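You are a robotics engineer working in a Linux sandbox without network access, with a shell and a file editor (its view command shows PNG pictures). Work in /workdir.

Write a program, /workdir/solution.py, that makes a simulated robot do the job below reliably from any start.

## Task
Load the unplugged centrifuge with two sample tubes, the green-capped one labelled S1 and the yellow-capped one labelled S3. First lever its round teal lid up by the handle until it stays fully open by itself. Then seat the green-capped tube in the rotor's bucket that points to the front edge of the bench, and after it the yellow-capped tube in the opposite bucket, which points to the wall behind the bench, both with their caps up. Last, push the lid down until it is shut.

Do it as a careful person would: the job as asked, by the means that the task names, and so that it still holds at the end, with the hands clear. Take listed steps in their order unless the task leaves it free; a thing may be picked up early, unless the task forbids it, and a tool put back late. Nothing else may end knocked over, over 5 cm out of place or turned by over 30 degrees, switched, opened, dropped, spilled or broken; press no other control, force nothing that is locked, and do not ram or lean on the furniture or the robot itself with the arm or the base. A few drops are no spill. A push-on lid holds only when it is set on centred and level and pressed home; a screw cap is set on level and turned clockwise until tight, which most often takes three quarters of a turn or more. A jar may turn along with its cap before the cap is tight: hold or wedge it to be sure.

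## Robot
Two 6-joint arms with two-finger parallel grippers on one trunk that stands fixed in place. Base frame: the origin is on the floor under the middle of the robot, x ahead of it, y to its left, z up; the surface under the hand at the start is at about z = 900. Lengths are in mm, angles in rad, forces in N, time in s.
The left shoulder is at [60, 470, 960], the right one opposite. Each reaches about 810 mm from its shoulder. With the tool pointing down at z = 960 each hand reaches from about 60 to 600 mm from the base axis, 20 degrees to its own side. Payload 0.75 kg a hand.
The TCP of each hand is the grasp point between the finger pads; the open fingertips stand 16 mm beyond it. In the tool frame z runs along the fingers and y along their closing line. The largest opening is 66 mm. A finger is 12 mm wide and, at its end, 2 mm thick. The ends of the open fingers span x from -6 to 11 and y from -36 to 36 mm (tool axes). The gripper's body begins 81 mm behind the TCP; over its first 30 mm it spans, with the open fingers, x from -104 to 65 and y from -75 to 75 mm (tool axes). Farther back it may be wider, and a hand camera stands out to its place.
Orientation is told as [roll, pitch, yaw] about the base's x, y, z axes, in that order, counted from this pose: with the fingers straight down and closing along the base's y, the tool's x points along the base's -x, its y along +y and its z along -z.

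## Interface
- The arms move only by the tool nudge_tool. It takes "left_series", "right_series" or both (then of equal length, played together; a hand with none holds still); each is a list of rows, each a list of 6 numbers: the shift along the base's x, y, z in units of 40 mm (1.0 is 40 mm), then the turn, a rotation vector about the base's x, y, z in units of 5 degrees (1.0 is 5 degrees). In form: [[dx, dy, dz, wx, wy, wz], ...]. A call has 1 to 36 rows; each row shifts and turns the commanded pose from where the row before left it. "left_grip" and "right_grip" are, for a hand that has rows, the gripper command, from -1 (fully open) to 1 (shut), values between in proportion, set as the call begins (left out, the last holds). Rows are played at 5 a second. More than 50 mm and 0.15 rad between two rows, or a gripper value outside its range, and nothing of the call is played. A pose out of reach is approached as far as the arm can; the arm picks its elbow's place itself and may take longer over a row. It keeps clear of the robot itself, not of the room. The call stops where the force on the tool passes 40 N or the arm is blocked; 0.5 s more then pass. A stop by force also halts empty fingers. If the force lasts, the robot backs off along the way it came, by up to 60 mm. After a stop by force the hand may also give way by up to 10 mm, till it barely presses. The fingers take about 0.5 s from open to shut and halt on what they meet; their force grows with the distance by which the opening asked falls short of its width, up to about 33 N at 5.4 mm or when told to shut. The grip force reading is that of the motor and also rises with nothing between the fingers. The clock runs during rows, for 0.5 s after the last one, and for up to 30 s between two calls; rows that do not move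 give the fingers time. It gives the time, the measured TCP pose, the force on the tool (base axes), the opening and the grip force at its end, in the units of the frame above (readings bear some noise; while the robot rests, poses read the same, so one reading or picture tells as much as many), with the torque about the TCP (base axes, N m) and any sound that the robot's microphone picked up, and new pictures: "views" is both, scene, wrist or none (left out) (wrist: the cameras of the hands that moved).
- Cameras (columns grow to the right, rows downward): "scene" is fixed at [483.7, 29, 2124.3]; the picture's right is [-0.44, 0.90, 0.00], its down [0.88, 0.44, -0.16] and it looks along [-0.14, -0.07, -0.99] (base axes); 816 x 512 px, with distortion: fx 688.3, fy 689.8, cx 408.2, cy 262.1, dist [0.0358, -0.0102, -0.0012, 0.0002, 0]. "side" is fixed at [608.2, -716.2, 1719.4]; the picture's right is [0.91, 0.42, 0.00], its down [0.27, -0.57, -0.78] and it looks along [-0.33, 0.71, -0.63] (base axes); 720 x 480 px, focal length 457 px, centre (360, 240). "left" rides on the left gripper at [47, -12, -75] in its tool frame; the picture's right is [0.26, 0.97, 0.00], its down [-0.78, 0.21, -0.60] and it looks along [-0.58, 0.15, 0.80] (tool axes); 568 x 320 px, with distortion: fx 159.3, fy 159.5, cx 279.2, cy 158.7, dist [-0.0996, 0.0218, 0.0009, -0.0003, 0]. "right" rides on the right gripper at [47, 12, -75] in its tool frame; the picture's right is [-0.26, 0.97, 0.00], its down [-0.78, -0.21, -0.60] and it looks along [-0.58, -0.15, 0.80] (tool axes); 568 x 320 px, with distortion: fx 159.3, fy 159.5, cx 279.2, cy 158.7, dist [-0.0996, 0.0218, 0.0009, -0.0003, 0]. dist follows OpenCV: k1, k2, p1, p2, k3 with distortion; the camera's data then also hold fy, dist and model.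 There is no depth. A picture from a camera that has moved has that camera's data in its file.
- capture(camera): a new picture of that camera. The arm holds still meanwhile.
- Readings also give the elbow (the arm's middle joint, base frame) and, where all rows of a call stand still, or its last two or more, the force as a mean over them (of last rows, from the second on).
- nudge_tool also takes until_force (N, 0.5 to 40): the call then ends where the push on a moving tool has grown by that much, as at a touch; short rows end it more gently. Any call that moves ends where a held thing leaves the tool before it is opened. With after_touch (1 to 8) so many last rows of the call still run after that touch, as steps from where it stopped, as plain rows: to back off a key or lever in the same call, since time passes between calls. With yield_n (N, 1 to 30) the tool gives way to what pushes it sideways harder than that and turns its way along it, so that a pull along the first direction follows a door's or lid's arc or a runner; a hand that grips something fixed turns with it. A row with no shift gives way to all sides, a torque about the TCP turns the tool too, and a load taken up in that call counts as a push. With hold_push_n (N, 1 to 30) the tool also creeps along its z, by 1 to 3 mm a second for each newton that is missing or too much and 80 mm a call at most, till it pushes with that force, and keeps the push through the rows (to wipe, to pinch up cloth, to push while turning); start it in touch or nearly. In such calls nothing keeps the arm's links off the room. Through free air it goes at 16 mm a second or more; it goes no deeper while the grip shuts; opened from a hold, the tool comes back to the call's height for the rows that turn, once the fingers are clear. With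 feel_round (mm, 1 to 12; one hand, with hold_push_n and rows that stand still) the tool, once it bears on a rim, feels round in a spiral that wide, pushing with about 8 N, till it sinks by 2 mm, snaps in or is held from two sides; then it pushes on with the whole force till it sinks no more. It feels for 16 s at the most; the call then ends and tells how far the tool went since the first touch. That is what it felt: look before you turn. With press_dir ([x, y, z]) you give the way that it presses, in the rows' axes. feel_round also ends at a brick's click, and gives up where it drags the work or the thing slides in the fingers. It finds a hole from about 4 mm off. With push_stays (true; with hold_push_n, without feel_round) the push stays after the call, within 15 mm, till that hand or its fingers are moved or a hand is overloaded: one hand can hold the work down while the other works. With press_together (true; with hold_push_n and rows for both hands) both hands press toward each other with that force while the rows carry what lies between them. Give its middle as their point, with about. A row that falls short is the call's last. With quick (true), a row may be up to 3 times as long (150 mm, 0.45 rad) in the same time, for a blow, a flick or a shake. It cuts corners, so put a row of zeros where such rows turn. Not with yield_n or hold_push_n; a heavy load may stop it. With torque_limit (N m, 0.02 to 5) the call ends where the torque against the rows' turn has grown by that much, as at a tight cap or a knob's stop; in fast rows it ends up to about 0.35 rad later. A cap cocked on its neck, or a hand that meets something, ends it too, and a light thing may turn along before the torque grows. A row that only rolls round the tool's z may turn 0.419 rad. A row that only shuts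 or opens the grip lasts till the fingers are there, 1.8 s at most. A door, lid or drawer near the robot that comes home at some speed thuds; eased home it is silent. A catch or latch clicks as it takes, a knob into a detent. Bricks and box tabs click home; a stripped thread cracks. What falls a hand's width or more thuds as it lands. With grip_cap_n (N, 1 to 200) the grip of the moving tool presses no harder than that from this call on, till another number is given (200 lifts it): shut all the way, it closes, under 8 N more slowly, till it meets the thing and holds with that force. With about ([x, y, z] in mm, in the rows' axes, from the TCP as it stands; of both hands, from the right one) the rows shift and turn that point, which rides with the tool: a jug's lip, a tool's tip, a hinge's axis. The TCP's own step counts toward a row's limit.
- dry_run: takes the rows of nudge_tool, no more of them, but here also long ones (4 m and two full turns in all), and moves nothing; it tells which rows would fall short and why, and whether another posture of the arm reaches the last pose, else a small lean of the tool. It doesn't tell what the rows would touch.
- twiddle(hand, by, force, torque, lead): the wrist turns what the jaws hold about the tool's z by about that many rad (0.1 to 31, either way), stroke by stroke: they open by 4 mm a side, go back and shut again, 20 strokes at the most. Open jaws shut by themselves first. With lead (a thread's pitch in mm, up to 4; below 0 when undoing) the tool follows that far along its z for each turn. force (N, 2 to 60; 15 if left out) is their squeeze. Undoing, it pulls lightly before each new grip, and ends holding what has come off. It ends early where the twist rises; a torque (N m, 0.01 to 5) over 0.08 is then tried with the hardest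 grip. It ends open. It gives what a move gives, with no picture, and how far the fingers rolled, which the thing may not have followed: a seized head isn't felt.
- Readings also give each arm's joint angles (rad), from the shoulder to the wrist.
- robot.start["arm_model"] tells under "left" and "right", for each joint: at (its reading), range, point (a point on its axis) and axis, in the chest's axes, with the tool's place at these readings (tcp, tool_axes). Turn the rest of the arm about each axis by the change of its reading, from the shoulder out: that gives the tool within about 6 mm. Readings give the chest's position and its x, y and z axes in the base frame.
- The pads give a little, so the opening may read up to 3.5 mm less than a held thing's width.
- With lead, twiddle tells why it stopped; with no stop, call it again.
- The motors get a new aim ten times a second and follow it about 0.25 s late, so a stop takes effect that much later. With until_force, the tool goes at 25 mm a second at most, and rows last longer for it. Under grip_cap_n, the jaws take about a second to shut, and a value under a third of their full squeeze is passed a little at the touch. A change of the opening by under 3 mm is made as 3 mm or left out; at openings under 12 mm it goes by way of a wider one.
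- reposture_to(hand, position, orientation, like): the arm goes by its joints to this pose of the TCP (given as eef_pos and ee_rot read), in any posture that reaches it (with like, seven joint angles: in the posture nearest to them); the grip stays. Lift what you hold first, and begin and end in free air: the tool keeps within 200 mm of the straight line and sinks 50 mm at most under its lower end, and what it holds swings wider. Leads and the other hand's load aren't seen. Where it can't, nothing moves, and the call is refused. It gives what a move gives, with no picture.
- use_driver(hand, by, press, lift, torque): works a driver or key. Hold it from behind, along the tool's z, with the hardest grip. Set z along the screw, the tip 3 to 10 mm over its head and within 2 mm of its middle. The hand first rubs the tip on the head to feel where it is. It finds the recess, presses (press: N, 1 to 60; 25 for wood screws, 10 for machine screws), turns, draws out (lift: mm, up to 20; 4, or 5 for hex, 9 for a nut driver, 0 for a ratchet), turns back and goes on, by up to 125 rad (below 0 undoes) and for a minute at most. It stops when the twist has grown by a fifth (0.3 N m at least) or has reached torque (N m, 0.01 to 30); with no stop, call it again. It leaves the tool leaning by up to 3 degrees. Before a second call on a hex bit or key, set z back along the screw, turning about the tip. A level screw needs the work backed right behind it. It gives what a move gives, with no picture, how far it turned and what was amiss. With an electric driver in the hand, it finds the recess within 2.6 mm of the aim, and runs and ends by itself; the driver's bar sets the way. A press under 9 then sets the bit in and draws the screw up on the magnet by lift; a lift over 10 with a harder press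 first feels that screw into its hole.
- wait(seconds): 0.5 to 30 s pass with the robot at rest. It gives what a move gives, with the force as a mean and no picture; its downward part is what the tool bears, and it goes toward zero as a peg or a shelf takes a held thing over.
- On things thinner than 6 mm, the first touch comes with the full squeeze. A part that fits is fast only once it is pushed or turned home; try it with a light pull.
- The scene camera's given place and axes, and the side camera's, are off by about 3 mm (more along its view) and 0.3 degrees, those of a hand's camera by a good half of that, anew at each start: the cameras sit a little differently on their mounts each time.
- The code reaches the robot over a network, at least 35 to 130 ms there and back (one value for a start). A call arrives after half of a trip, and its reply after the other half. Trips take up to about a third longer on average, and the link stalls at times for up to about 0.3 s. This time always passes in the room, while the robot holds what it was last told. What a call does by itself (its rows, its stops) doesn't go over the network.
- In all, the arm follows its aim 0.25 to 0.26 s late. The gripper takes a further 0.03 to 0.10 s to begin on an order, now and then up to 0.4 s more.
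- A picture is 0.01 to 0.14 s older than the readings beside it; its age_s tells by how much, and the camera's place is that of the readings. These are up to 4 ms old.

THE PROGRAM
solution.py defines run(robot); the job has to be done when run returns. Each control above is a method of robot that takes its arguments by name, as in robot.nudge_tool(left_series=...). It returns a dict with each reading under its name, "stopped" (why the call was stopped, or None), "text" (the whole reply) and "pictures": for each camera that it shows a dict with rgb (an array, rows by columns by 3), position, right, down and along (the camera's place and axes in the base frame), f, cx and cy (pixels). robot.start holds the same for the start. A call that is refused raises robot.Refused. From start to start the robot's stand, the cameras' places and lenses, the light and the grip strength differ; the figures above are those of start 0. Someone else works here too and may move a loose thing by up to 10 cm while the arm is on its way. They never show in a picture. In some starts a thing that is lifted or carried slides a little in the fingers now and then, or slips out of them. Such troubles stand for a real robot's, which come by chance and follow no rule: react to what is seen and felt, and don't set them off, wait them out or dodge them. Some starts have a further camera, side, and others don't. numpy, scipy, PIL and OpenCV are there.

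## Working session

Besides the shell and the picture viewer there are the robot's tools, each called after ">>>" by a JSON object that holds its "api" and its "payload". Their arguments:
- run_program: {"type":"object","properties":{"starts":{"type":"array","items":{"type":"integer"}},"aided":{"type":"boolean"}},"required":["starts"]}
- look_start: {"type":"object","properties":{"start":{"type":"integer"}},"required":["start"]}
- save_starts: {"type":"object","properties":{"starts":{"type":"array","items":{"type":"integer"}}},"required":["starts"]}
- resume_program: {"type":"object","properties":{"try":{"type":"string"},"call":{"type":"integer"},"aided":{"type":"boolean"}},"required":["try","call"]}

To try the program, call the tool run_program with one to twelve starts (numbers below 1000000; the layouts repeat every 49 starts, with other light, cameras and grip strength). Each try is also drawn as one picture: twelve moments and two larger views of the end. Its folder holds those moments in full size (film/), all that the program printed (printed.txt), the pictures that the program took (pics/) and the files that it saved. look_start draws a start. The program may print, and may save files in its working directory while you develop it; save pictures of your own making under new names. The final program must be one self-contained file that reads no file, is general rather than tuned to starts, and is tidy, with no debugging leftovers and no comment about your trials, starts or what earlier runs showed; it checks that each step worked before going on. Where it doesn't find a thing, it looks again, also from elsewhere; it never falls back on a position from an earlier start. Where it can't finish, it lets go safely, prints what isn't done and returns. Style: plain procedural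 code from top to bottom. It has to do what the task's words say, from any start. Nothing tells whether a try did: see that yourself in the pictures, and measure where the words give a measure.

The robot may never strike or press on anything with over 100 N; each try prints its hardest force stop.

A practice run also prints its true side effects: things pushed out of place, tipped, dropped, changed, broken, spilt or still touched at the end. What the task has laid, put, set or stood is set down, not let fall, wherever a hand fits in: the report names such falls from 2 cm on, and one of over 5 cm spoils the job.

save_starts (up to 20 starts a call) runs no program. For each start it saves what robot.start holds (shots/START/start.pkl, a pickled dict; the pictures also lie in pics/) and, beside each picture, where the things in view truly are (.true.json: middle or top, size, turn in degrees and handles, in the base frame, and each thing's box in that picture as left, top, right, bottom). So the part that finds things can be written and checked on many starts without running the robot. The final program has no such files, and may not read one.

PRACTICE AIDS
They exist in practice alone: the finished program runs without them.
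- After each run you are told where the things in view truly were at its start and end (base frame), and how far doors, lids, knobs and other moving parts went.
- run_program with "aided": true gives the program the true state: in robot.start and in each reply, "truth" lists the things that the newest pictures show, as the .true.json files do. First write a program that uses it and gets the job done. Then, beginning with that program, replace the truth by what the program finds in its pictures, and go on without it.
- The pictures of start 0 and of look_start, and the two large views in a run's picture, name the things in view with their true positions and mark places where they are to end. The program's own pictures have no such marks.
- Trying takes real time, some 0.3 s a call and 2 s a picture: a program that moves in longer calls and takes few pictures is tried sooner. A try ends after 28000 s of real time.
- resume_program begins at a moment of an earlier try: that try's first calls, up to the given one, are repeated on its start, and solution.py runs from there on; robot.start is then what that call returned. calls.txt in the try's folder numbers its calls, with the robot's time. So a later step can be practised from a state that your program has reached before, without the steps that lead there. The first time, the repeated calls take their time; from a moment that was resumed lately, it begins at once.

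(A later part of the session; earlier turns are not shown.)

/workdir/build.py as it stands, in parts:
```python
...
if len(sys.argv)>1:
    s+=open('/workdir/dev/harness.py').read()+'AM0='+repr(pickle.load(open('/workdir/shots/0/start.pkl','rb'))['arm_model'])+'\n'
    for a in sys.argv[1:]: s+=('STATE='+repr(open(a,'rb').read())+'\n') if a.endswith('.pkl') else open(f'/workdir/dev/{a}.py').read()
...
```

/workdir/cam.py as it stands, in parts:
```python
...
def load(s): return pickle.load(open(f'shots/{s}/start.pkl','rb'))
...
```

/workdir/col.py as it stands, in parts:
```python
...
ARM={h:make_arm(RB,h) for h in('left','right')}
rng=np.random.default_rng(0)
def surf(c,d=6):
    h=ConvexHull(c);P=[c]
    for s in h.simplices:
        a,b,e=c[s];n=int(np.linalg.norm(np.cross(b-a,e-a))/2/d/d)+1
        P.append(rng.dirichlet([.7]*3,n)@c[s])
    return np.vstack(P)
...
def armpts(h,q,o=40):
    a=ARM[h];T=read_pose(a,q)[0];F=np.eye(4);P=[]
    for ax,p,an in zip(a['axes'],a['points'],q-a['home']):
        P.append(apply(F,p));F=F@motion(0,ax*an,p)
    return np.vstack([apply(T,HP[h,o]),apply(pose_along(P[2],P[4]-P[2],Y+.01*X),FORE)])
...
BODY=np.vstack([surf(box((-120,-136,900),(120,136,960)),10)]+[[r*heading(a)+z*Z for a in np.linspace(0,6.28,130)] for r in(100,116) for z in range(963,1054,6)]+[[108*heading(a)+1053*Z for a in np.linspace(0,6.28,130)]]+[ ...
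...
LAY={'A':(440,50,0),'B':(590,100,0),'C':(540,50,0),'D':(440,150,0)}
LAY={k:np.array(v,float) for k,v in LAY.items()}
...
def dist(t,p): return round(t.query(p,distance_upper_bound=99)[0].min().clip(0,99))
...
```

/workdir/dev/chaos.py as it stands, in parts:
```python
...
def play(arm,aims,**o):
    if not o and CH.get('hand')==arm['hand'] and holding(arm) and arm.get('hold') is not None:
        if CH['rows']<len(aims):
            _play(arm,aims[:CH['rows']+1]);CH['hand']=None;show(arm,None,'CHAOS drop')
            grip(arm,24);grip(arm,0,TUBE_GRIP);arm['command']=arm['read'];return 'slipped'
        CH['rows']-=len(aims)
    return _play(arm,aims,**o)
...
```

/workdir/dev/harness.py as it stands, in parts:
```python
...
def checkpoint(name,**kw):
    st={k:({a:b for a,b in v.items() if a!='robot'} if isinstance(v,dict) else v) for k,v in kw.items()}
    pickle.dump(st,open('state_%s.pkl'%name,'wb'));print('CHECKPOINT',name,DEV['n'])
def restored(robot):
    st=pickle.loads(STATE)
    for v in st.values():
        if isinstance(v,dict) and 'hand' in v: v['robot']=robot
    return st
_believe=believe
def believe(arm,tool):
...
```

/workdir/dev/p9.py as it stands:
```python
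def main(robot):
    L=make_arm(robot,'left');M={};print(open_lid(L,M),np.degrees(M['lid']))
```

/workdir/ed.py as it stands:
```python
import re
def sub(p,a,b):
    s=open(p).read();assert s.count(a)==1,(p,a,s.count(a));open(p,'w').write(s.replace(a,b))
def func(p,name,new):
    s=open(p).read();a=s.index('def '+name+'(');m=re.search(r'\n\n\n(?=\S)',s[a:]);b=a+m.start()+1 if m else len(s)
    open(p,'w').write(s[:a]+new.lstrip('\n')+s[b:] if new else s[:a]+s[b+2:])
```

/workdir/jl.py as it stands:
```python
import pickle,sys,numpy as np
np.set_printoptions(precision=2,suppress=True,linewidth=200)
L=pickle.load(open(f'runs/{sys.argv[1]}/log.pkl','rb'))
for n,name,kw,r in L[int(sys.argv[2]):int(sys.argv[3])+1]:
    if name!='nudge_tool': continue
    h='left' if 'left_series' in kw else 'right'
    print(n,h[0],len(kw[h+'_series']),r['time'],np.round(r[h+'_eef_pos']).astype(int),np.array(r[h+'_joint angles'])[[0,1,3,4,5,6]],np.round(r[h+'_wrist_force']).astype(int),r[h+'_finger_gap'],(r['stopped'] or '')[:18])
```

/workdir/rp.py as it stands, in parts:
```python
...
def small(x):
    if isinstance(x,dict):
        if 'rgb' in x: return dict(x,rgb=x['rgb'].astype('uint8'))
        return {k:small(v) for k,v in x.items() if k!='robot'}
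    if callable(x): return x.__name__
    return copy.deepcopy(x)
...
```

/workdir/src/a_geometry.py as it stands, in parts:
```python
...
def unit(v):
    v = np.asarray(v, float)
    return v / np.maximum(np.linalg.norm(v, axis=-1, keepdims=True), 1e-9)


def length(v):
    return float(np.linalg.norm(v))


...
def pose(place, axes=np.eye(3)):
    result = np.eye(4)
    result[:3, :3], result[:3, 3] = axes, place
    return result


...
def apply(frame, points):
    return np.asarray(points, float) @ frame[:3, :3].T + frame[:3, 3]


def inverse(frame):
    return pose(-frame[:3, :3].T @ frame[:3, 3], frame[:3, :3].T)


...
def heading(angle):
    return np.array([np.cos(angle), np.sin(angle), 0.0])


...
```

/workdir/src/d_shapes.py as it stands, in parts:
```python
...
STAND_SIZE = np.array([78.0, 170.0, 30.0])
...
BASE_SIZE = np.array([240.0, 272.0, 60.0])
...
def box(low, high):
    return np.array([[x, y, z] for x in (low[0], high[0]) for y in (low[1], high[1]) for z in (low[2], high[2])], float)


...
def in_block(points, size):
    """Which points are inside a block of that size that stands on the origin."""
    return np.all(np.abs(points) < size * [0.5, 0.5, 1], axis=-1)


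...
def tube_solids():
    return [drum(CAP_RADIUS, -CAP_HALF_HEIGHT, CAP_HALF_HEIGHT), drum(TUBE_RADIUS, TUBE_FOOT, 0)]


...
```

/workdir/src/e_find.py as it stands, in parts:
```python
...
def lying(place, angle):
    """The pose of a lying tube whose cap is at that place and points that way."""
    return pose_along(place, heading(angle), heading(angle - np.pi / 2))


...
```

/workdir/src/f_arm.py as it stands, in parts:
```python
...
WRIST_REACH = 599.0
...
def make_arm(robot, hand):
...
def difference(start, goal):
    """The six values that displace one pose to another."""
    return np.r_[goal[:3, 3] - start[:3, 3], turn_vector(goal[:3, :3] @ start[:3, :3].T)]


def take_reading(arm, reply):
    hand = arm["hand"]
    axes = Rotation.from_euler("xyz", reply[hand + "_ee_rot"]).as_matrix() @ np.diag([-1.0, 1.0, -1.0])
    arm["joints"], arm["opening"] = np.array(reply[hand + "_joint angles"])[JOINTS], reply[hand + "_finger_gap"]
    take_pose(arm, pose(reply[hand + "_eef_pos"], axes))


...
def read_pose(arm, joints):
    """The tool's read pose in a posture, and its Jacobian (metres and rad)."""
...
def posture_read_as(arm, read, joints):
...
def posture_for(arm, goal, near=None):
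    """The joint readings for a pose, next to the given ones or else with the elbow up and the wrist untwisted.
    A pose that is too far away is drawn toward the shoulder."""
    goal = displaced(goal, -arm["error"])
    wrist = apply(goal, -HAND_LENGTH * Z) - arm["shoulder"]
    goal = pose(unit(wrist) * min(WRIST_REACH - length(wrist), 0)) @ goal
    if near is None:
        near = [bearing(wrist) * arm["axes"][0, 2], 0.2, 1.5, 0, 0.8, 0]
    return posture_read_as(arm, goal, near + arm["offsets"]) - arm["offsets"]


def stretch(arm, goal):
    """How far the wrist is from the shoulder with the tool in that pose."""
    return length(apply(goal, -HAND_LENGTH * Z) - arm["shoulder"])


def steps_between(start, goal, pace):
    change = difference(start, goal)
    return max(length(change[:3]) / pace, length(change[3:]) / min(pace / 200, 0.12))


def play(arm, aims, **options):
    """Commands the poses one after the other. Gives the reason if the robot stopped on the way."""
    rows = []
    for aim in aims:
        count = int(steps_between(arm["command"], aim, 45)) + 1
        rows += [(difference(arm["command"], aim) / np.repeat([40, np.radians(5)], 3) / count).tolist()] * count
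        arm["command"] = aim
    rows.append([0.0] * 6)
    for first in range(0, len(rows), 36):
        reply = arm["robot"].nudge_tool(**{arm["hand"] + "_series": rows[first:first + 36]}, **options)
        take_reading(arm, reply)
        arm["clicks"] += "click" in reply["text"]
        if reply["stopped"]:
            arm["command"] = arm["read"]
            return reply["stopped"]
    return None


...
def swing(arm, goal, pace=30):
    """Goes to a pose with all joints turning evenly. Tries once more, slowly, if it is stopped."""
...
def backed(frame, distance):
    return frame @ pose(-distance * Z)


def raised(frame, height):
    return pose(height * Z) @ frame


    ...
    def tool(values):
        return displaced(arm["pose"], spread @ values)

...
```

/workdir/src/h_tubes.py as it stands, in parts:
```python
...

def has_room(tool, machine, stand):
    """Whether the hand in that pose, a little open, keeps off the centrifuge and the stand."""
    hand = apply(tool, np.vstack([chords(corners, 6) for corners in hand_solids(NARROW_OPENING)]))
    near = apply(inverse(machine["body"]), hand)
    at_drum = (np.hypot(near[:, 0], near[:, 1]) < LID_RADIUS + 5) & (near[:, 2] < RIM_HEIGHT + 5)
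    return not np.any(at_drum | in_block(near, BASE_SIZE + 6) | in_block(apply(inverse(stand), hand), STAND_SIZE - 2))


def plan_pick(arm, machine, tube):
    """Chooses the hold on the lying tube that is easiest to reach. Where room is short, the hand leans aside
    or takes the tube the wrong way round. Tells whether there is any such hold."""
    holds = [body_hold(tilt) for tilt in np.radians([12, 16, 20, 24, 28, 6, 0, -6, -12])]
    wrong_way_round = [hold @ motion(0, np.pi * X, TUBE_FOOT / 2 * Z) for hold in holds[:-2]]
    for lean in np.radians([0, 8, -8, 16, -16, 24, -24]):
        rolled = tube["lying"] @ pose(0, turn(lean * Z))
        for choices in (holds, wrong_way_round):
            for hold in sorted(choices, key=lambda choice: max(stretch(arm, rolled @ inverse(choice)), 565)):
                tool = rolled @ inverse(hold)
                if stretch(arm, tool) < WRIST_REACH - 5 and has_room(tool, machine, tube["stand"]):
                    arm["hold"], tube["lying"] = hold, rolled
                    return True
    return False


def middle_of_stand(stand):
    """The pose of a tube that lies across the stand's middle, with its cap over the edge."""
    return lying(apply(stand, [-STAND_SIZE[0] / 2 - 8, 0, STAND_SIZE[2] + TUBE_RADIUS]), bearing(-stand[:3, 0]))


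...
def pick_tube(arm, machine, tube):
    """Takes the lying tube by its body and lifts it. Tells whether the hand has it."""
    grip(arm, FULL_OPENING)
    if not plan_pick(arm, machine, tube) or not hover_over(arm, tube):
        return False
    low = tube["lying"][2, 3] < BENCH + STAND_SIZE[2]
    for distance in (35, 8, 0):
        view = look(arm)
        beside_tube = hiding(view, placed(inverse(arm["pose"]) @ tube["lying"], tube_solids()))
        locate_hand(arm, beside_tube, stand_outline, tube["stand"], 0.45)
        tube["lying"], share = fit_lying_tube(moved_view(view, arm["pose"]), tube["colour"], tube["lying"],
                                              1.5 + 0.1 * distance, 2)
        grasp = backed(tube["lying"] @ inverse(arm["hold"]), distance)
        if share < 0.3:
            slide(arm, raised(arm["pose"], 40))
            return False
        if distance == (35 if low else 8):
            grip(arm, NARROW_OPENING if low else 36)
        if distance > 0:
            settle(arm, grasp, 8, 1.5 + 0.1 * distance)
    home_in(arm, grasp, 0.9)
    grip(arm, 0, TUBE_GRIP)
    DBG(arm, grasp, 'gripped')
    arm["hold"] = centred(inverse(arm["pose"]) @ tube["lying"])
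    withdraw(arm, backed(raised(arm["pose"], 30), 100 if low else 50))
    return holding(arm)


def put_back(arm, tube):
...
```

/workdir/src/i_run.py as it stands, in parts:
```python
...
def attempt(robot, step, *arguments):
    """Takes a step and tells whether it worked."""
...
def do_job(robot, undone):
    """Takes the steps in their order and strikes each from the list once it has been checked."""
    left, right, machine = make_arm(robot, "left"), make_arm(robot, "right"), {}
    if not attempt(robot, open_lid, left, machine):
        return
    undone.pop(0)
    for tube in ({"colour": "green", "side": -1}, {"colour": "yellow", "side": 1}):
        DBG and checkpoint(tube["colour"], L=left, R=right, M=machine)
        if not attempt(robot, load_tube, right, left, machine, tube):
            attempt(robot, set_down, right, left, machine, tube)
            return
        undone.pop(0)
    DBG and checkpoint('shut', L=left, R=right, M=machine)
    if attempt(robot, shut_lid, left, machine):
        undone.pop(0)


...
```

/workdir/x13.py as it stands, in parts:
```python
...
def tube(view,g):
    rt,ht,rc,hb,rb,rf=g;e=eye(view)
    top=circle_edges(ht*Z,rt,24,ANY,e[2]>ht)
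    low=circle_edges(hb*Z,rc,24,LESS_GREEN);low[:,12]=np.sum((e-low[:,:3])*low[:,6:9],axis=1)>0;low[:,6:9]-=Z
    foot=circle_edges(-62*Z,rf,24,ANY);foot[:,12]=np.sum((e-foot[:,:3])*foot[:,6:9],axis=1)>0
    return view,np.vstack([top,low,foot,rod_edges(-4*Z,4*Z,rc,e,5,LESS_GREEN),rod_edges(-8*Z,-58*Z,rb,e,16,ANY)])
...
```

```bash
cd /workdir && python jl.py 032_start5 8 99 | tr -s ' ' | grep ' l '; python - <<'E'
import pickle
L=pickle.load(open('/workdir/runs/032_start5/log.pkl','rb'))
seen=set()
for n,name,kw,r in L:
    t=r['text'].split('\n')
    extra=[l for l in t if not l.split(':')[0].replace(' ','_').startswith(('time','left_','right_','chest'))]
    k=''.join(c for c in ' '.join(extra) if not c.isdigit())[:60]
    if k not in seen: seen.add(k);print(n,name,' '.join(extra)[:420],'|',(r.get('stopped') or '')[:20])
E
```

```text
8 l 6 15.7 [ 513 -44 1107] [ 0.92 0.59 0.88 -0.41 0.66 1.38] [-17 20 -8] 28.0 
9 l 6 18.1 [ 514 -44 1106] [ 0.92 0.6 0.88 -0.42 0.67 1.4 ] [-3 1 5] 9.6 
10 l 5 19.7 [ 514 -43 1109] [ 0.92 0.6 0.87 -0.42 0.67 1.38] [-11 -1 -15] 9.6 
11 l 4 21.1 [ 515 -37 1130] [ 0.91 0.58 0.85 -0.41 0.69 1.37] [ 1 -15 -2] 9.6 
12 l 7 23.0 [ 516 -29 1152] [ 0.89 0.52 0.92 -0.36 0.6 1.39] [ 6 -23 3] 9.6 
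13 l 12 26.0 [ 516 -8 1188] [ 0.84 0.4 1.06 -0.23 0.42 1.4 ] [ 3 -23 2] 9.6 
14 l 22 31.0 [ 517 61 1249] [0.7 0.19 1.31 0.52 0.18 0.89] [ 4 -14 -1] 9.6 
15 l 32 38.0 [ 519 190 1275] [ 0.4 -0.04 1.56 1.46 0.41 0.08] [ 16 -11 6] 9.6 
16 l 14 41.3 [ 519 242 1263] [ 0.26 -0.09 1.69 1.68 0.56 -0.1 ] [21 -8 6] 9.6 
18 l 4 44.3 [ 519 254 1258] [ 0.22 -0.1 1.72 1.72 0.6 -0.12] [21 -8 4] 9.6 
20 l 2 47.3 [ 519 254 1258] [ 0.22 -0.1 1.72 1.71 0.59 -0.11] [ 7 -1 -1] 9.6 
21 l 6 49.2 [ 519 254 1259] [ 0.22 -0.1 1.72 1.71 0.59 -0.11] [10 -1 -2] 32.0 
22 l 8 51.4 [ 471 304 1259] [ 0.08 -0.28 1.9 1.68 0.72 -0.08] [14 -4 4] 32.0 
24 l 18 59.1 [ 442 454 1406] [ 0.09 -0.23 0.99 -0.09 1.21 0.02] [ -9 2 -18] 32.0 
25 l 13 62.3 [ 287 156 1400] [ 1. -0.21 0.99 -0.12 1.22 0.02] [ -2 6 -15] 32.0 
26 l 11 65.0 [ 381 18 1189] [ 0.97 0.03 1.54 -0.11 0.36 -0.74] [0 0 7] 32.0 
44 l 6 92.6 [ 382 17 1183] [ 0.97 0.03 1.55 -0.12 0.36 -0.74] [0 0 1] 49.6 
45 l 7 94.6 [ 465 -96 1130] [ 0.96 0.56 0.94 -0.09 0.44 -0.78] [-13 21 -7] 49.6 
54 l 6 107.1 [ 465 -98 1130] [ 0.96 0.57 0.93 -0.09 0.44 -0.78] [-6 9 -2] 49.6 
57 l 7 114.4 [ 382 13 1186] [ 0.97 0.04 1.52 -0.1 0.37 -0.75] [ 11 -14 6] 49.6 
78 l 6 153.1 [ 379 15 1191] [ 0.97 0.03 1.53 -0.1 0.37 -0.75] [ 3 -4 0] 49.6 
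79 l 7 155.4 [ 465 -84 1166] [ 0.95 0.51 0.95 -0.1 0.43 -0.77] [ 5 -8 6] 49.6 stopped in row 7 (
80 l 6 157.2 [ 465 -85 1165] [ 0.96 0.51 0.95 -0.13 0.41 -0.73] [ 5 0 13] 48.8 
99 l 6 200.2 [ 464 -85 1166] [ 0.96 0.51 0.95 -0.14 0.41 -0.72] [-5 5 0] 17.6 
0 start  | 
1 capture taken | 
50 nudge_tool heard: thud, thud | 
79 nudge_tool stops so far: 1, the hardest at 40 N stopped in row 7 (left hand): the force on the tool passed its limit at 40 N (the readings are from after the stop) (hand on the other arm); the commanded pose is now the measured one | stopped in row 7 (le
80 nudge_tool stops so far: 1, the hardest at 40 N | 
81 nudge_tool stops so far: 2, the hardest at 40 N stopped in row 2 (right hand): the force on the tool passed its limit at 40 N (the readings are from after the stop) (hand on the other arm); the commanded pose is now the measured one | stopped in row 2 (ri
```

```bash
cd /workdir && python - <<'E'
from ed import *
H='src/h_tubes.py';A='src/f_arm.py'
sub(A,'''        if reply["stopped"]:
            arm["command"] = arm["read"]
            return reply["stopped"]''','''        if reply["stopped"]:
            for each in (arm, arm["other"]):    # a stop makes the measured poses of both hands their commands
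                take_reading(each, reply)
                each["command"] = each["read"]
            return reply["stopped"]''')
sub(A,'''    return posture_read_as(arm, goal, near + arm["offsets"]) - arm["offsets"]
''','''    joints = posture_read_as(arm, goal, near + arm["offsets"])
    if steps_between(read_pose(arm, joints)[0], goal, 40) > 1:
        raise RuntimeError(f"the {arm['hand']} arm can't take a pose that it needs")
    return joints - arm["offsets"]
''')
sub('src/i_run.py','''    if not attempt(robot, open_lid''','''    left["other"], right["other"] = right, left
    if not attempt(robot, open_lid''')
sub(H,'''                if stretch(arm, tool) < WRIST_REACH - 5 and has_room(tool, machine, tube["stand"]):''','''                if in_reach(arm, tool) and has_room(tool, machine, tube["stand"]):''')
sub(H,'def has_room(','''def in_reach(arm, tool):
    """Whether the arm gets to that pose, with the fingers down, before it is stretched or its wrist fully turned."""
    return stretch(arm, tool) < WRIST_REACH - 5 and unit(tool[:2, 0]) @ unit(tool[:2, 3] - arm["shoulder"][:2]) < 0.7


def has_room(''')
sub(H,'''100 if low else 50))
''','''100 if low else 50))
    if low:
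        swing(arm, arm["tool"])
''')
sub('dev/chaos.py',";arm['command']=arm['read']",'')
sub('dev/harness.py',"if a!='robot'}","if a not in('robot','other')}")
sub('dev/harness.py',"    return st\n","    st['L']['other'],st['R']['other']=st['R'],st['L']\n    return st\n")
sub('rp.py',"if k!='robot'","if k not in('robot','other')")
sub('dev/p9.py',"M={};","M={};L['other']=make_arm(robot,'right');")
E
cat > x47.py <<'E'
from col import *
import collections
A=ARM['right'];rng=np.random.default_rng(1)
for k,C in LAY.items():
    M={'body':pose(C+900*Z)};S=pose(C+[0,-310,900]);cnt=collections.Counter();Q=[];res=[];cl=[];tree=cKDTree(np.vstack([BODY,surf(box((-53,-395,900),(40,-340,947)),8)])+C)
    def ik(g):
        q=posture_for(A,g);res.append(length(difference(read_pose(A,q)[0],g)[:3]));return q
    for y in(60,-60):
        T={'stand':S,'lying':lying(apply(S,[-47,y,38]),np.pi)};plan_pick(A,M,T);print(k,ik(T['lying']@inverse(A['hold'])@pose([-15,0,-90])).round(2),round(res.pop()),end='; ')
    while sum(cnt.values())<80:
        mid=C+[rng.uniform(-140,100),rng.uniform(-225,-140),908];a=rng.uniform(0,6.28);ly=lying(mid+28*heading(a),a);P=apply(ly,np.vstack(tube_solids()))
        if in_block(apply(inverse(S),P),STAND_SIZE).any() or in_block(apply(inverse(M['body']),P),BASE_SIZE).any(): continue
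        T={'stand':S,'lying':ly};ok=plan_pick(A,M,T);r='none'
        if ok:
            try:
                ab=inverse(A['hold'])@pose([-15,0,-90]);G=T['lying']@inverse(A['hold'])
                qs=[A['home'],ik(middle_of_stand(S)@ab),ik(T['lying']@ab),ik(G),ik(backed(raised(G,30),100)),A['home']];r='ok'
                if A['hold'][0,2]<0: Q.append(ik(middle_of_stand(S)@inverse(A['hold'])));r='flip' if res[-1]<1 else 'flipfar'
                Q+=qs;cl.append(min(dist(tree,armpts('right',q,40)) for a,b in zip(qs,qs[1:]) for q in np.linspace(a,b,8)))
            except RuntimeError: r='err%d'%(A['hold'][0,2]<0)
        cnt[r]+=1
    print('\n',sorted(cnt.items()),np.min(Q,0).round(1),np.max(Q,0).round(1),np.sort(res)[-3:].round(),sorted(cl)[:8])
E
python x47.py
```

```text
A [ 0.7  0.2  1.3 -0.1  1.4  0.7] 0; A [ 0.4  0.   1.6 -0.1  1.3  0.4] 0; 
 [('flip', 22), ('none', 5), ('ok', 53)] [ 0.  -0.3  0.5 -0.4  0.7 -2.7] [1.  0.9 1.9 0.5 2.2 2.3] [23. 35. 50.] [0, 0, 1, 1, 1, 2, 2, 2]
B [ 0.7  0.6  0.9 -0.3  1.3  0.7] 0; B [ 0.4  0.7  0.7 -0.1  1.6  0.4] 0; 
 [('flipfar', 11), ('none', 26), ('ok', 43)] [ 0.  -0.3  0.5 -0.4  0.9 -2.7] [0.9 1.  1.6 0.5 2.2 2.2] [123. 123. 123.] [0, 1, 2, 2, 2, 2, 5, 6]
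C [ 0.6  0.6  0.8 -0.1  1.6  0.6] 0; C [ 0.3  0.3  1.2 -0.1  1.4  0.3] 0; 
 [('flip', 15), ('flipfar', 6), ('none', 9), ('ok', 50)] [ 0.  -0.3  0.5 -0.4  0.7 -2.7] [0.8 0.9 1.6 0.4 2.2 2.4] [57. 57. 57.] [0, 2, 2, 3, 3, 3, 3, 4]
D [ 0.8  0.5  0.9 -0.1  1.6  0.8] 0; D [ 0.7  0.2  1.4 -0.1  1.4  0.7] 0; 
 [('flip', 12), ('none', 8), ('ok', 60)] [ 0.  -0.3  0.5 -0.5  0.7 -2.5] [1.2 0.9 1.6 0.5 2.2 2.4] [22. 25. 26.] [1, 1, 1, 1, 2, 2, 2, 2]
```

```bash
cd /workdir && python - <<'E'
import pickle,glob,numpy as np
from scipy.spatial.transform import Rotation
np.set_printoptions(precision=0,suppress=True)
L=pickle.load(open('/workdir/runs/032_start1/log.pkl','rb'))
print(L[62][3]['text'][-200:].replace('\n',' | '),[k for k in L[62][3] if not k.startswith(('left','right'))])
# command tracked by rows against reading
for run,h,a,b in(('032_start1','right',55,77),('032_start5','left',102,121)):
    L=pickle.load(open(f'/workdir/runs/{run}/log.pkl','rb'));c=np.array(L[0][3][h+'_eef_pos']);t=0
    for n,name,kw,r in L:
        if name!='nudge_tool': continue
        if h+'_series' in kw: c=c+40*np.sum(kw[h+'_series'],0)[:3]
        if r['stopped']: c=np.array(r[h+'_eef_pos'])
        if a<=n<=b and h+'_series' in kw: print(n,len(kw[h+'_series']),round(r['time']-t,1),c,c-r[h+'_eef_pos'],r[h+'_joint angles'][3])
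        t=r['time']
# calls that ended early in ordinary runs
for d in sorted(glob.glob('/workdir/runs/030_*')+glob.glob('/workdir/runs/023_*')+glob.glob('/workdir/runs/031_*')):
    L=pickle.load(open(d+'/log.pkl','rb'));t=0;o=[];e=9
    for n,name,kw,r in L:
        if name!='nudge_tool': continue
        k=len(kw.get('left_series') or kw['right_series']);e=min(e,r['left_joint angles'][3],r['right_joint angles'][3])
        if r['time']-t<0.2*k+0.45 and not r['stopped']: o.append((n,k,round(r['time']-t,1)))
        t=r['time']
    print(d[14:],e,o,end='; ')
E
```

```text
 | right_elbow: [311.0, -365.0, 1099.9] | right joints allow a turn about the tool's z of: [2.443, -3.491] | chest position: [0.1, 0.0, 960.0] | chest axes: [[1.0, 0.0, 0.0], [0.0, 1.0, 0.0], [0.0, 0.0, 1.0]] ['stopped', 'text', 'time', 'chest position', 'chest axes']
55 18 4.2 [ 294. -469. 1196.] [-5. -0. -0.] 1.428
59 3 4.6 [ 295. -468. 1196.] [-3.  2.  1.] 1.435
61 6 3.0 [ 295. -468. 1196.] [-3.  2.  2.] 1.436
62 17 4.1 [ 527. -245. 1023.] [-1.  2.  7.] 0.286
64 27 1.8 [ 533.  -98. 1045.] [  7. 148.  22.] 0.26
66 27 7.1 [ 498. -256. 1096.] [  6. 149.  29.] 1.497
67 36 1.2 [ 394. -430. 1153.] [-94. -10.  83.] 1.546
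68 15 3.7 [ 293. -469. 1196.] [-94.  -8.  83.] 1.398
70 6 2.8 [ 293. -469. 1196.] [-94.  -8.  82.] 1.396
71 29 3.2 [ 525. -251. 1024.] [ 54. 196. -57.] 1.307
73 36 2.2 [ 510. -382. 1094.] [38. 65. 13.] 1.306
74 36 7.8 [ 540. -117. 1035.] [37. 69. 12.] 1.452
75 4 1.4 [ 534.  -93. 1030.] [37. 69. 15.] 1.457
77 6 2.8 [ 534.  -93. 1030.] [37. 69. 16.] 1.456
103 5 1.6 [ 470.  -70. 1234.] [0. 4. 9.] 0.787
104 15 3.6 [ 481.   61. 1206.] [ 2. -0. -8.] 0.71
106 6 4.4 [ 487.   64. 1153.] [  3.   1. -12.] 0.517
107 11 1.0 [ 485.   67. 1155.] [  2.  -7. -37.] 0.243
108 5 1.6 [ 457.   73. 1048.] [ -0.  -6. -19.] 0.958
109 4 1.4 [ 480.   40. 1095.] [  4.  -8. -22.] 0.857
110 3 1.1 [ 480.   44. 1073.] [  3.  -3. -14.] 0.956
112 3 3.9 [ 481.   43. 1084.] [  2.  -6. -18.] 0.913
114 5 4.4 [ 483.   41. 1105.] [  2.  -9. -34.] 0.794
115 4 1.4 [ 488.   35. 1081.] [  4. -10. -38.] 0.754
116 6 1.7 [ 479.   33. 1143.] [ -3.  -5. -11.] 0.859
117 14 3.4 [ 385.   34. 1243.] [ -5.   1. -20.] 1.381
120 10 2.6 [ 470.  -85. 1175.] [  3. -12. -29.] 0.878
023_start25 0.915 []; 023_start26 0.745 []; 023_start27 0.888 []; 023_start28 0.723 []; 023_start29 0.696 []; 023_start52 0.82 []; 023_start55 0.995 []; 023_start68 0.658 []; 030_start1000 0.784 []; 030_start123456 0.871 []; 030_start314159 0.75 []; 030_start5001 0.777 []; 030_start55 0.834 []; 030_start654321 0.665 []; 030_start77777 0.784 []; 030_start999983 0.689 []; 031_start0 0.796 []; 031_start1 0.716 []; 031_start2 0.801 []; 031_start4 0.909 []; 031_start5 0.77 []; 031_start7 0.745 []; 
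```

```bash
cd /workdir && wc -l src/*.py && cat src/f_arm.py
```

```text
   70 src/a_geometry.py
  237 src/b_vision.py
  158 src/d_shapes.py
  171 src/e_find.py
  249 src/f_arm.py
   40 src/f_search.py
  139 src/g_lid.py
  383 src/h_tubes.py
   34 src/i_run.py
 1481 total

# ---------------------------------------------------------------- moving the arms
# An arm's "read" pose is what its motors tell. Its "pose" also has what the cameras have shown:
# the "offsets" of its joints and the "error" that these leave over.

JOINTS = [0, 1, 3, 4, 5, 6]
JOINT_PLAY = np.array([3, 28, 10, 4, 5, 4]) / 1000      # how far a joint's aim reverses before the joint does
JOINT_SAG = np.array([-1, -14, -13, 2, 6, 0]) / 1000    # aim minus reading in the middle of that play
JOINT_STIFFNESS = np.array([50, 200, 230, 15, 40, 15])    # N m for each rad by which a joint trails its aim
JOINT_COST = np.array([100, 5000, 5, 5, 5, 15])
HAND_LENGTH = 200.0
WRIST_REACH = 599.0
JOINT_DOUBT = np.radians([1.3, 0.7, 1.1, 3.5, 2.0, 4.5])    # how far a joint may be from its reading
POSE_DOUBT = np.repeat([2.0, 0.01], 3)
METRES = np.repeat([1000.0, 1.0], 3)


def make_arm(robot, hand):
    start = robot.start
    model = start["arm_model"][hand]
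    chest = pose(start["chest position"], turn(turn_vector(np.transpose(start["chest axes"]))))
    arm = {"robot": robot, "hand": hand, "sag": JOINT_SAG.copy(), "side": np.zeros(6),
           "offsets": np.zeros(6), "error": np.zeros(6), "doubt": 1.0, "clicks": 0,
           "home": np.array(model["at"])[JOINTS], "range": np.array(model["range"])[JOINTS],
           "points": apply(chest, model["point"])[JOINTS], "axes": unit(model["axis"])[JOINTS] @ chest[:3, :3].T,
           "tool": chest @ pose(model["tcp"], turn(turn_vector(np.transpose(model["tool_axes"]))))}
    take_reading(arm, start)
    arm["command"], arm["shoulder"] = arm["read"], arm["points"][1]
    view = seen_from(arm["read"], make_view(start["pictures"][hand]))
    fit = fit_outlines(lambda shift: [finger_outline(moved_view(view, pose(shift)))], [3] * 3, 6)
    arm["given mount"], arm["mount"] = view["pose"], pose(fit["values"] * (fit["share"] > 0.4)) @ view["pose"]
    return arm


def displaced(frame, values):
    """The pose shifted by the first three values and turned about its own origin by the next three."""
    return motion(values[:3], values[3:6], frame[:3, 3]) @ frame


def difference(start, goal):
    """The six values that displace one pose to another."""
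    return np.r_[goal[:3, 3] - start[:3, 3], turn_vector(goal[:3, :3] @ start[:3, :3].T)]


def take_reading(arm, reply):
    hand = arm["hand"]
    axes = Rotation.from_euler("xyz", reply[hand + "_ee_rot"]).as_matrix() @ np.diag([-1.0, 1.0, -1.0])
    arm["joints"], arm["opening"] = np.array(reply[hand + "_joint angles"])[JOINTS], reply[hand + "_finger_gap"]
    take_pose(arm, pose(reply[hand + "_eef_pos"], axes))


def take_pose(arm, read):
    arm["read"], arm["joints"] = read, posture_read_as(arm, read, arm["joints"])
    arm["pose"] = displaced(read_pose(arm, arm["joints"] + arm["offsets"])[0], arm["error"])


def read_pose(arm, joints):
    """The tool's read pose in a posture, and its Jacobian (metres and rad)."""
    frame, axes, points = np.eye(4), [], []
    for axis, point, angle in zip(arm["axes"], arm["points"], joints - arm["home"]):
        axes.append(frame[:3, :3] @ axis)
        points.append(apply(frame, point))
        frame = frame @ motion(0, axis * angle, point)
    tool = frame @ arm["tool"]
    return tool, np.hstack([np.cross(axes, tool[:3, 3] - points) / 1000, axes]).T


def posture_read_as(arm, read, joints):
    for _ in range(80):
        tool, jacobian = read_pose(arm, joints)
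        step = np.linalg.solve(jacobian.T @ jacobian + 1e-5 * np.eye(6), jacobian.T @ (difference(tool, read) / METRES))
        if np.abs(step).max() < 1e-6:
            break
        joints = np.clip(joints + step * min(1.0, 0.25 / np.abs(step).max()), *arm["range"].T)
    return joints


def posture_for(arm, goal, near=None):
    """The joint readings for a pose, next to the given ones or else with the elbow up and the wrist untwisted.
    A pose that is too far away is drawn toward the shoulder."""
    goal = displaced(goal, -arm["error"])
    wrist = apply(goal, -HAND_LENGTH * Z) - arm["shoulder"]
    goal = pose(unit(wrist) * min(WRIST_REACH - length(wrist), 0)) @ goal
    if near is None:
        near = [bearing(wrist) * arm["axes"][0, 2], 0.2, 1.5, 0, 0.8, 0]
    joints = posture_read_as(arm, goal, near + arm["offsets"])
    if steps_between(read_pose(arm, joints)[0], goal, 40) > 1:
        raise RuntimeError(f"the {arm['hand']} arm can't take a pose that it needs")
    return joints - arm["offsets"]


def stretch(arm, goal):
    """How far the wrist is from the shoulder with the tool in that pose."""
    return length(apply(goal, -HAND_LENGTH * Z) - arm["shoulder"])


def steps_between(start, goal, pace):
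    change = difference(start, goal)
    return max(length(change[:3]) / pace, length(change[3:]) / min(pace / 200, 0.12))


def play(arm, aims, **options):
    """Commands the poses one after the other. Gives the reason if the robot stopped on the way."""
    rows = []
    for aim in aims:
        count = int(steps_between(arm["command"], aim, 45)) + 1
        rows += [(difference(arm["command"], aim) / np.repeat([40, np.radians(5)], 3) / count).tolist()] * count
        arm["command"] = aim
    rows.append([0.0] * 6)
    for first in range(0, len(rows), 36):
        reply = arm["robot"].nudge_tool(**{arm["hand"] + "_series": rows[first:first + 36]}, **options)
        take_reading(arm, reply)
        arm["clicks"] += "click" in reply["text"]
        if reply["stopped"]:
            for each in (arm, arm["other"]):    # a stop makes the measured poses of both hands their commands
                take_reading(each, reply)
                each["command"] = each["read"]
            return reply["stopped"]
    return None


def drive(arm, postures, forces=0):
    """Moves through the postures, each joint aimed beyond its sag and play, and so that the tool exerts the forces."""
    aims, previous = [], arm["joints"]
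    for joints, force in zip(postures, np.broadcast_to(forces, (len(postures), 3))):
        arm["side"] = np.clip(arm["side"] + (joints - previous) / 0.002, -1, 1)
        strain = force @ read_pose(arm, joints)[1][:3] / JOINT_STIFFNESS
        aims.append(read_pose(arm, joints + arm["sag"] + arm["side"] * JOINT_PLAY / 2 + strain)[0])
        previous = joints
    return play(arm, aims)


def swing(arm, goal, pace=30):
    """Goes to a pose with all joints turning evenly. Tries once more, slowly, if it is stopped."""
    arm["sag"], arm["doubt"] = JOINT_SAG.copy(), max(arm["doubt"], 0.4)
    for slowness in (1, 3):
        start, end = arm["joints"], posture_for(arm, goal)
        way = [read_pose(arm, joints)[0] for joints in np.linspace(start, end, 9)]
        count = max(8 * max(steps_between(a, b, pace) for a, b in zip(way, way[1:])), np.abs(end - start).max() / 0.15)
        if not drive(arm, np.linspace(start, end, int(count * slowness) + 2)[1:]):
            return
    if length(difference(arm["pose"], goal)[:3]) > 30:
        raise RuntimeError(f"the {arm['hand']} arm was stopped on its way")


def follow(arm, goals, forces=0):
    """Goes through poses that lie close together."""
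    postures = [arm["joints"]]
    for goal in goals:
        postures.append(posture_for(arm, goal, postures[-1]))
    return drive(arm, postures[1:], forces)


def slide(arm, goal, pace=20):
    """Goes to a pose in a straight line."""
    start = arm["pose"]
    parts = np.linspace(0, 1, int(steps_between(start, goal, pace)) + 2)[1:]
    return follow(arm, [displaced(start, part * difference(start, goal)) for part in parts])


def withdraw(arm, goal):
    """Slides away from things, once more if the joints' friction is taken for a touch."""
    if slide(arm, goal, 10):
        slide(arm, goal, 5)


def creep(arm, goal, point, rows=2):
    """Brings a point of the tool to where a nearby goal has it, without the shoulder joint, which sticks most."""
    arm["sag"] = posture_read_as(arm, arm["command"], arm["joints"]) - arm["joints"] - arm["side"] * JOINT_PLAY / 2
    jacobian = read_pose(arm, arm["joints"] + arm["offsets"])[1]
    shifts = 1000 * jacobian[:3] + np.cross(jacobian[3:].T, arm["pose"][:3, :3] @ point).T
    wanted = np.r_[apply(goal, point) - apply(arm["pose"], point), 30 * difference(arm["pose"], goal)[3:], np.zeros(6)]
    step = np.linalg.lstsq(np.vstack([shifts, 30 * jacobian[3:], np.diag(JOINT_COST)]), wanted, rcond=None)[0]
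    return drive(arm, np.linspace(arm["joints"], arm["joints"] + step, rows + 1)[1:])


def home_in(arm, goal, within, point=PAD):
    for _ in range(3):
        if length(apply(goal, point) - apply(arm["pose"], point)) < within or creep(arm, goal, point):
            break


def settle(arm, goal, pace, within, point=PAD):
    """Slides to a pose in free air and corrects what the soft joints leave over."""
    if not slide(arm, goal, pace):
        home_in(arm, goal, within, point)


def grip(arm, opening, force=200):
    """Sets the fingers and gives the opening at which they came to rest."""
    order = {arm["hand"] + "_grip": 1 - 2 * opening / FULL_OPENING, "grip_cap_n": force}
    play(arm, [arm["command"]] * 5, **order)
    return arm["opening"]


def backed(frame, distance):
    return frame @ pose(-distance * Z)


def raised(frame, height):
    return pose(height * Z) @ frame


def leaning(place, angle, tilt, roll=0.0):
    """The tool's pose with its fingers tilted from straight down toward a heading."""
    z = heading(angle) * np.sin(tilt) - Z * np.cos(tilt)
    return pose_along(place, z, heading(angle + np.pi / 2)) @ pose(0, turn(roll * Z))


def look(arm):
    """A picture from the hand's camera, in the tool's frame and with the fingers hidden."""
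    view = make_view(arm["robot"].capture(camera=arm["hand"])["pictures"][arm["hand"]])
    take_pose(arm, view["pose"] @ inverse(arm["given mount"]))
    return hiding(dict(view, pose=arm["mount"]), finger_solids(arm["opening"]), 2)


def error_sources(arm):
    """How the hand is displaced by each joint's doubt, and by the doubt that is left beyond these."""
    jacobian = read_pose(arm, arm["joints"] + arm["offsets"])[1]
    return np.hstack([METRES[:, None] * jacobian * JOINT_DOUBT, 2 * np.diag(POSE_DOUBT)])


def hand_spread(arm):
    """The matrix that makes six values of unit spread a likely displacement of the hand."""
    sources = arm["doubt"] * error_sources(arm)
    return np.linalg.cholesky(sources @ sources.T + np.diag(POSE_DOUBT ** 2))


def believe(arm, tool):
    """Takes that for the tool's true pose."""
    blame = np.linalg.pinv(error_sources(arm)) @ difference(arm["pose"], tool)
    arm["offsets"] = arm["offsets"] + JOINT_DOUBT * blame[:6]
    arm["error"] = difference(read_pose(arm, arm["joints"] + arm["offsets"])[0], tool)
    arm["pose"], arm["doubt"] = tool, 0.15


def locate_hand(arm, view, outline, thing, needed=0.3):
    """Corrects the hand's pose by a thing of known pose in its picture. Tells whether the thing was seen."""
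    spread = hand_spread(arm)

    def tool(values):
        return displaced(arm["pose"], spread @ values)

    fit = fit_outlines(lambda values: [outline(seen_from(thing, moved_view(view, tool(values))))],
                       np.ones(6), int(1 + 11 * arm["doubt"]))
    seen = fit["share"] > needed and fit["support"] > 22
    if seen:
        believe(arm, tool(fit["values"]))
    return seen
```

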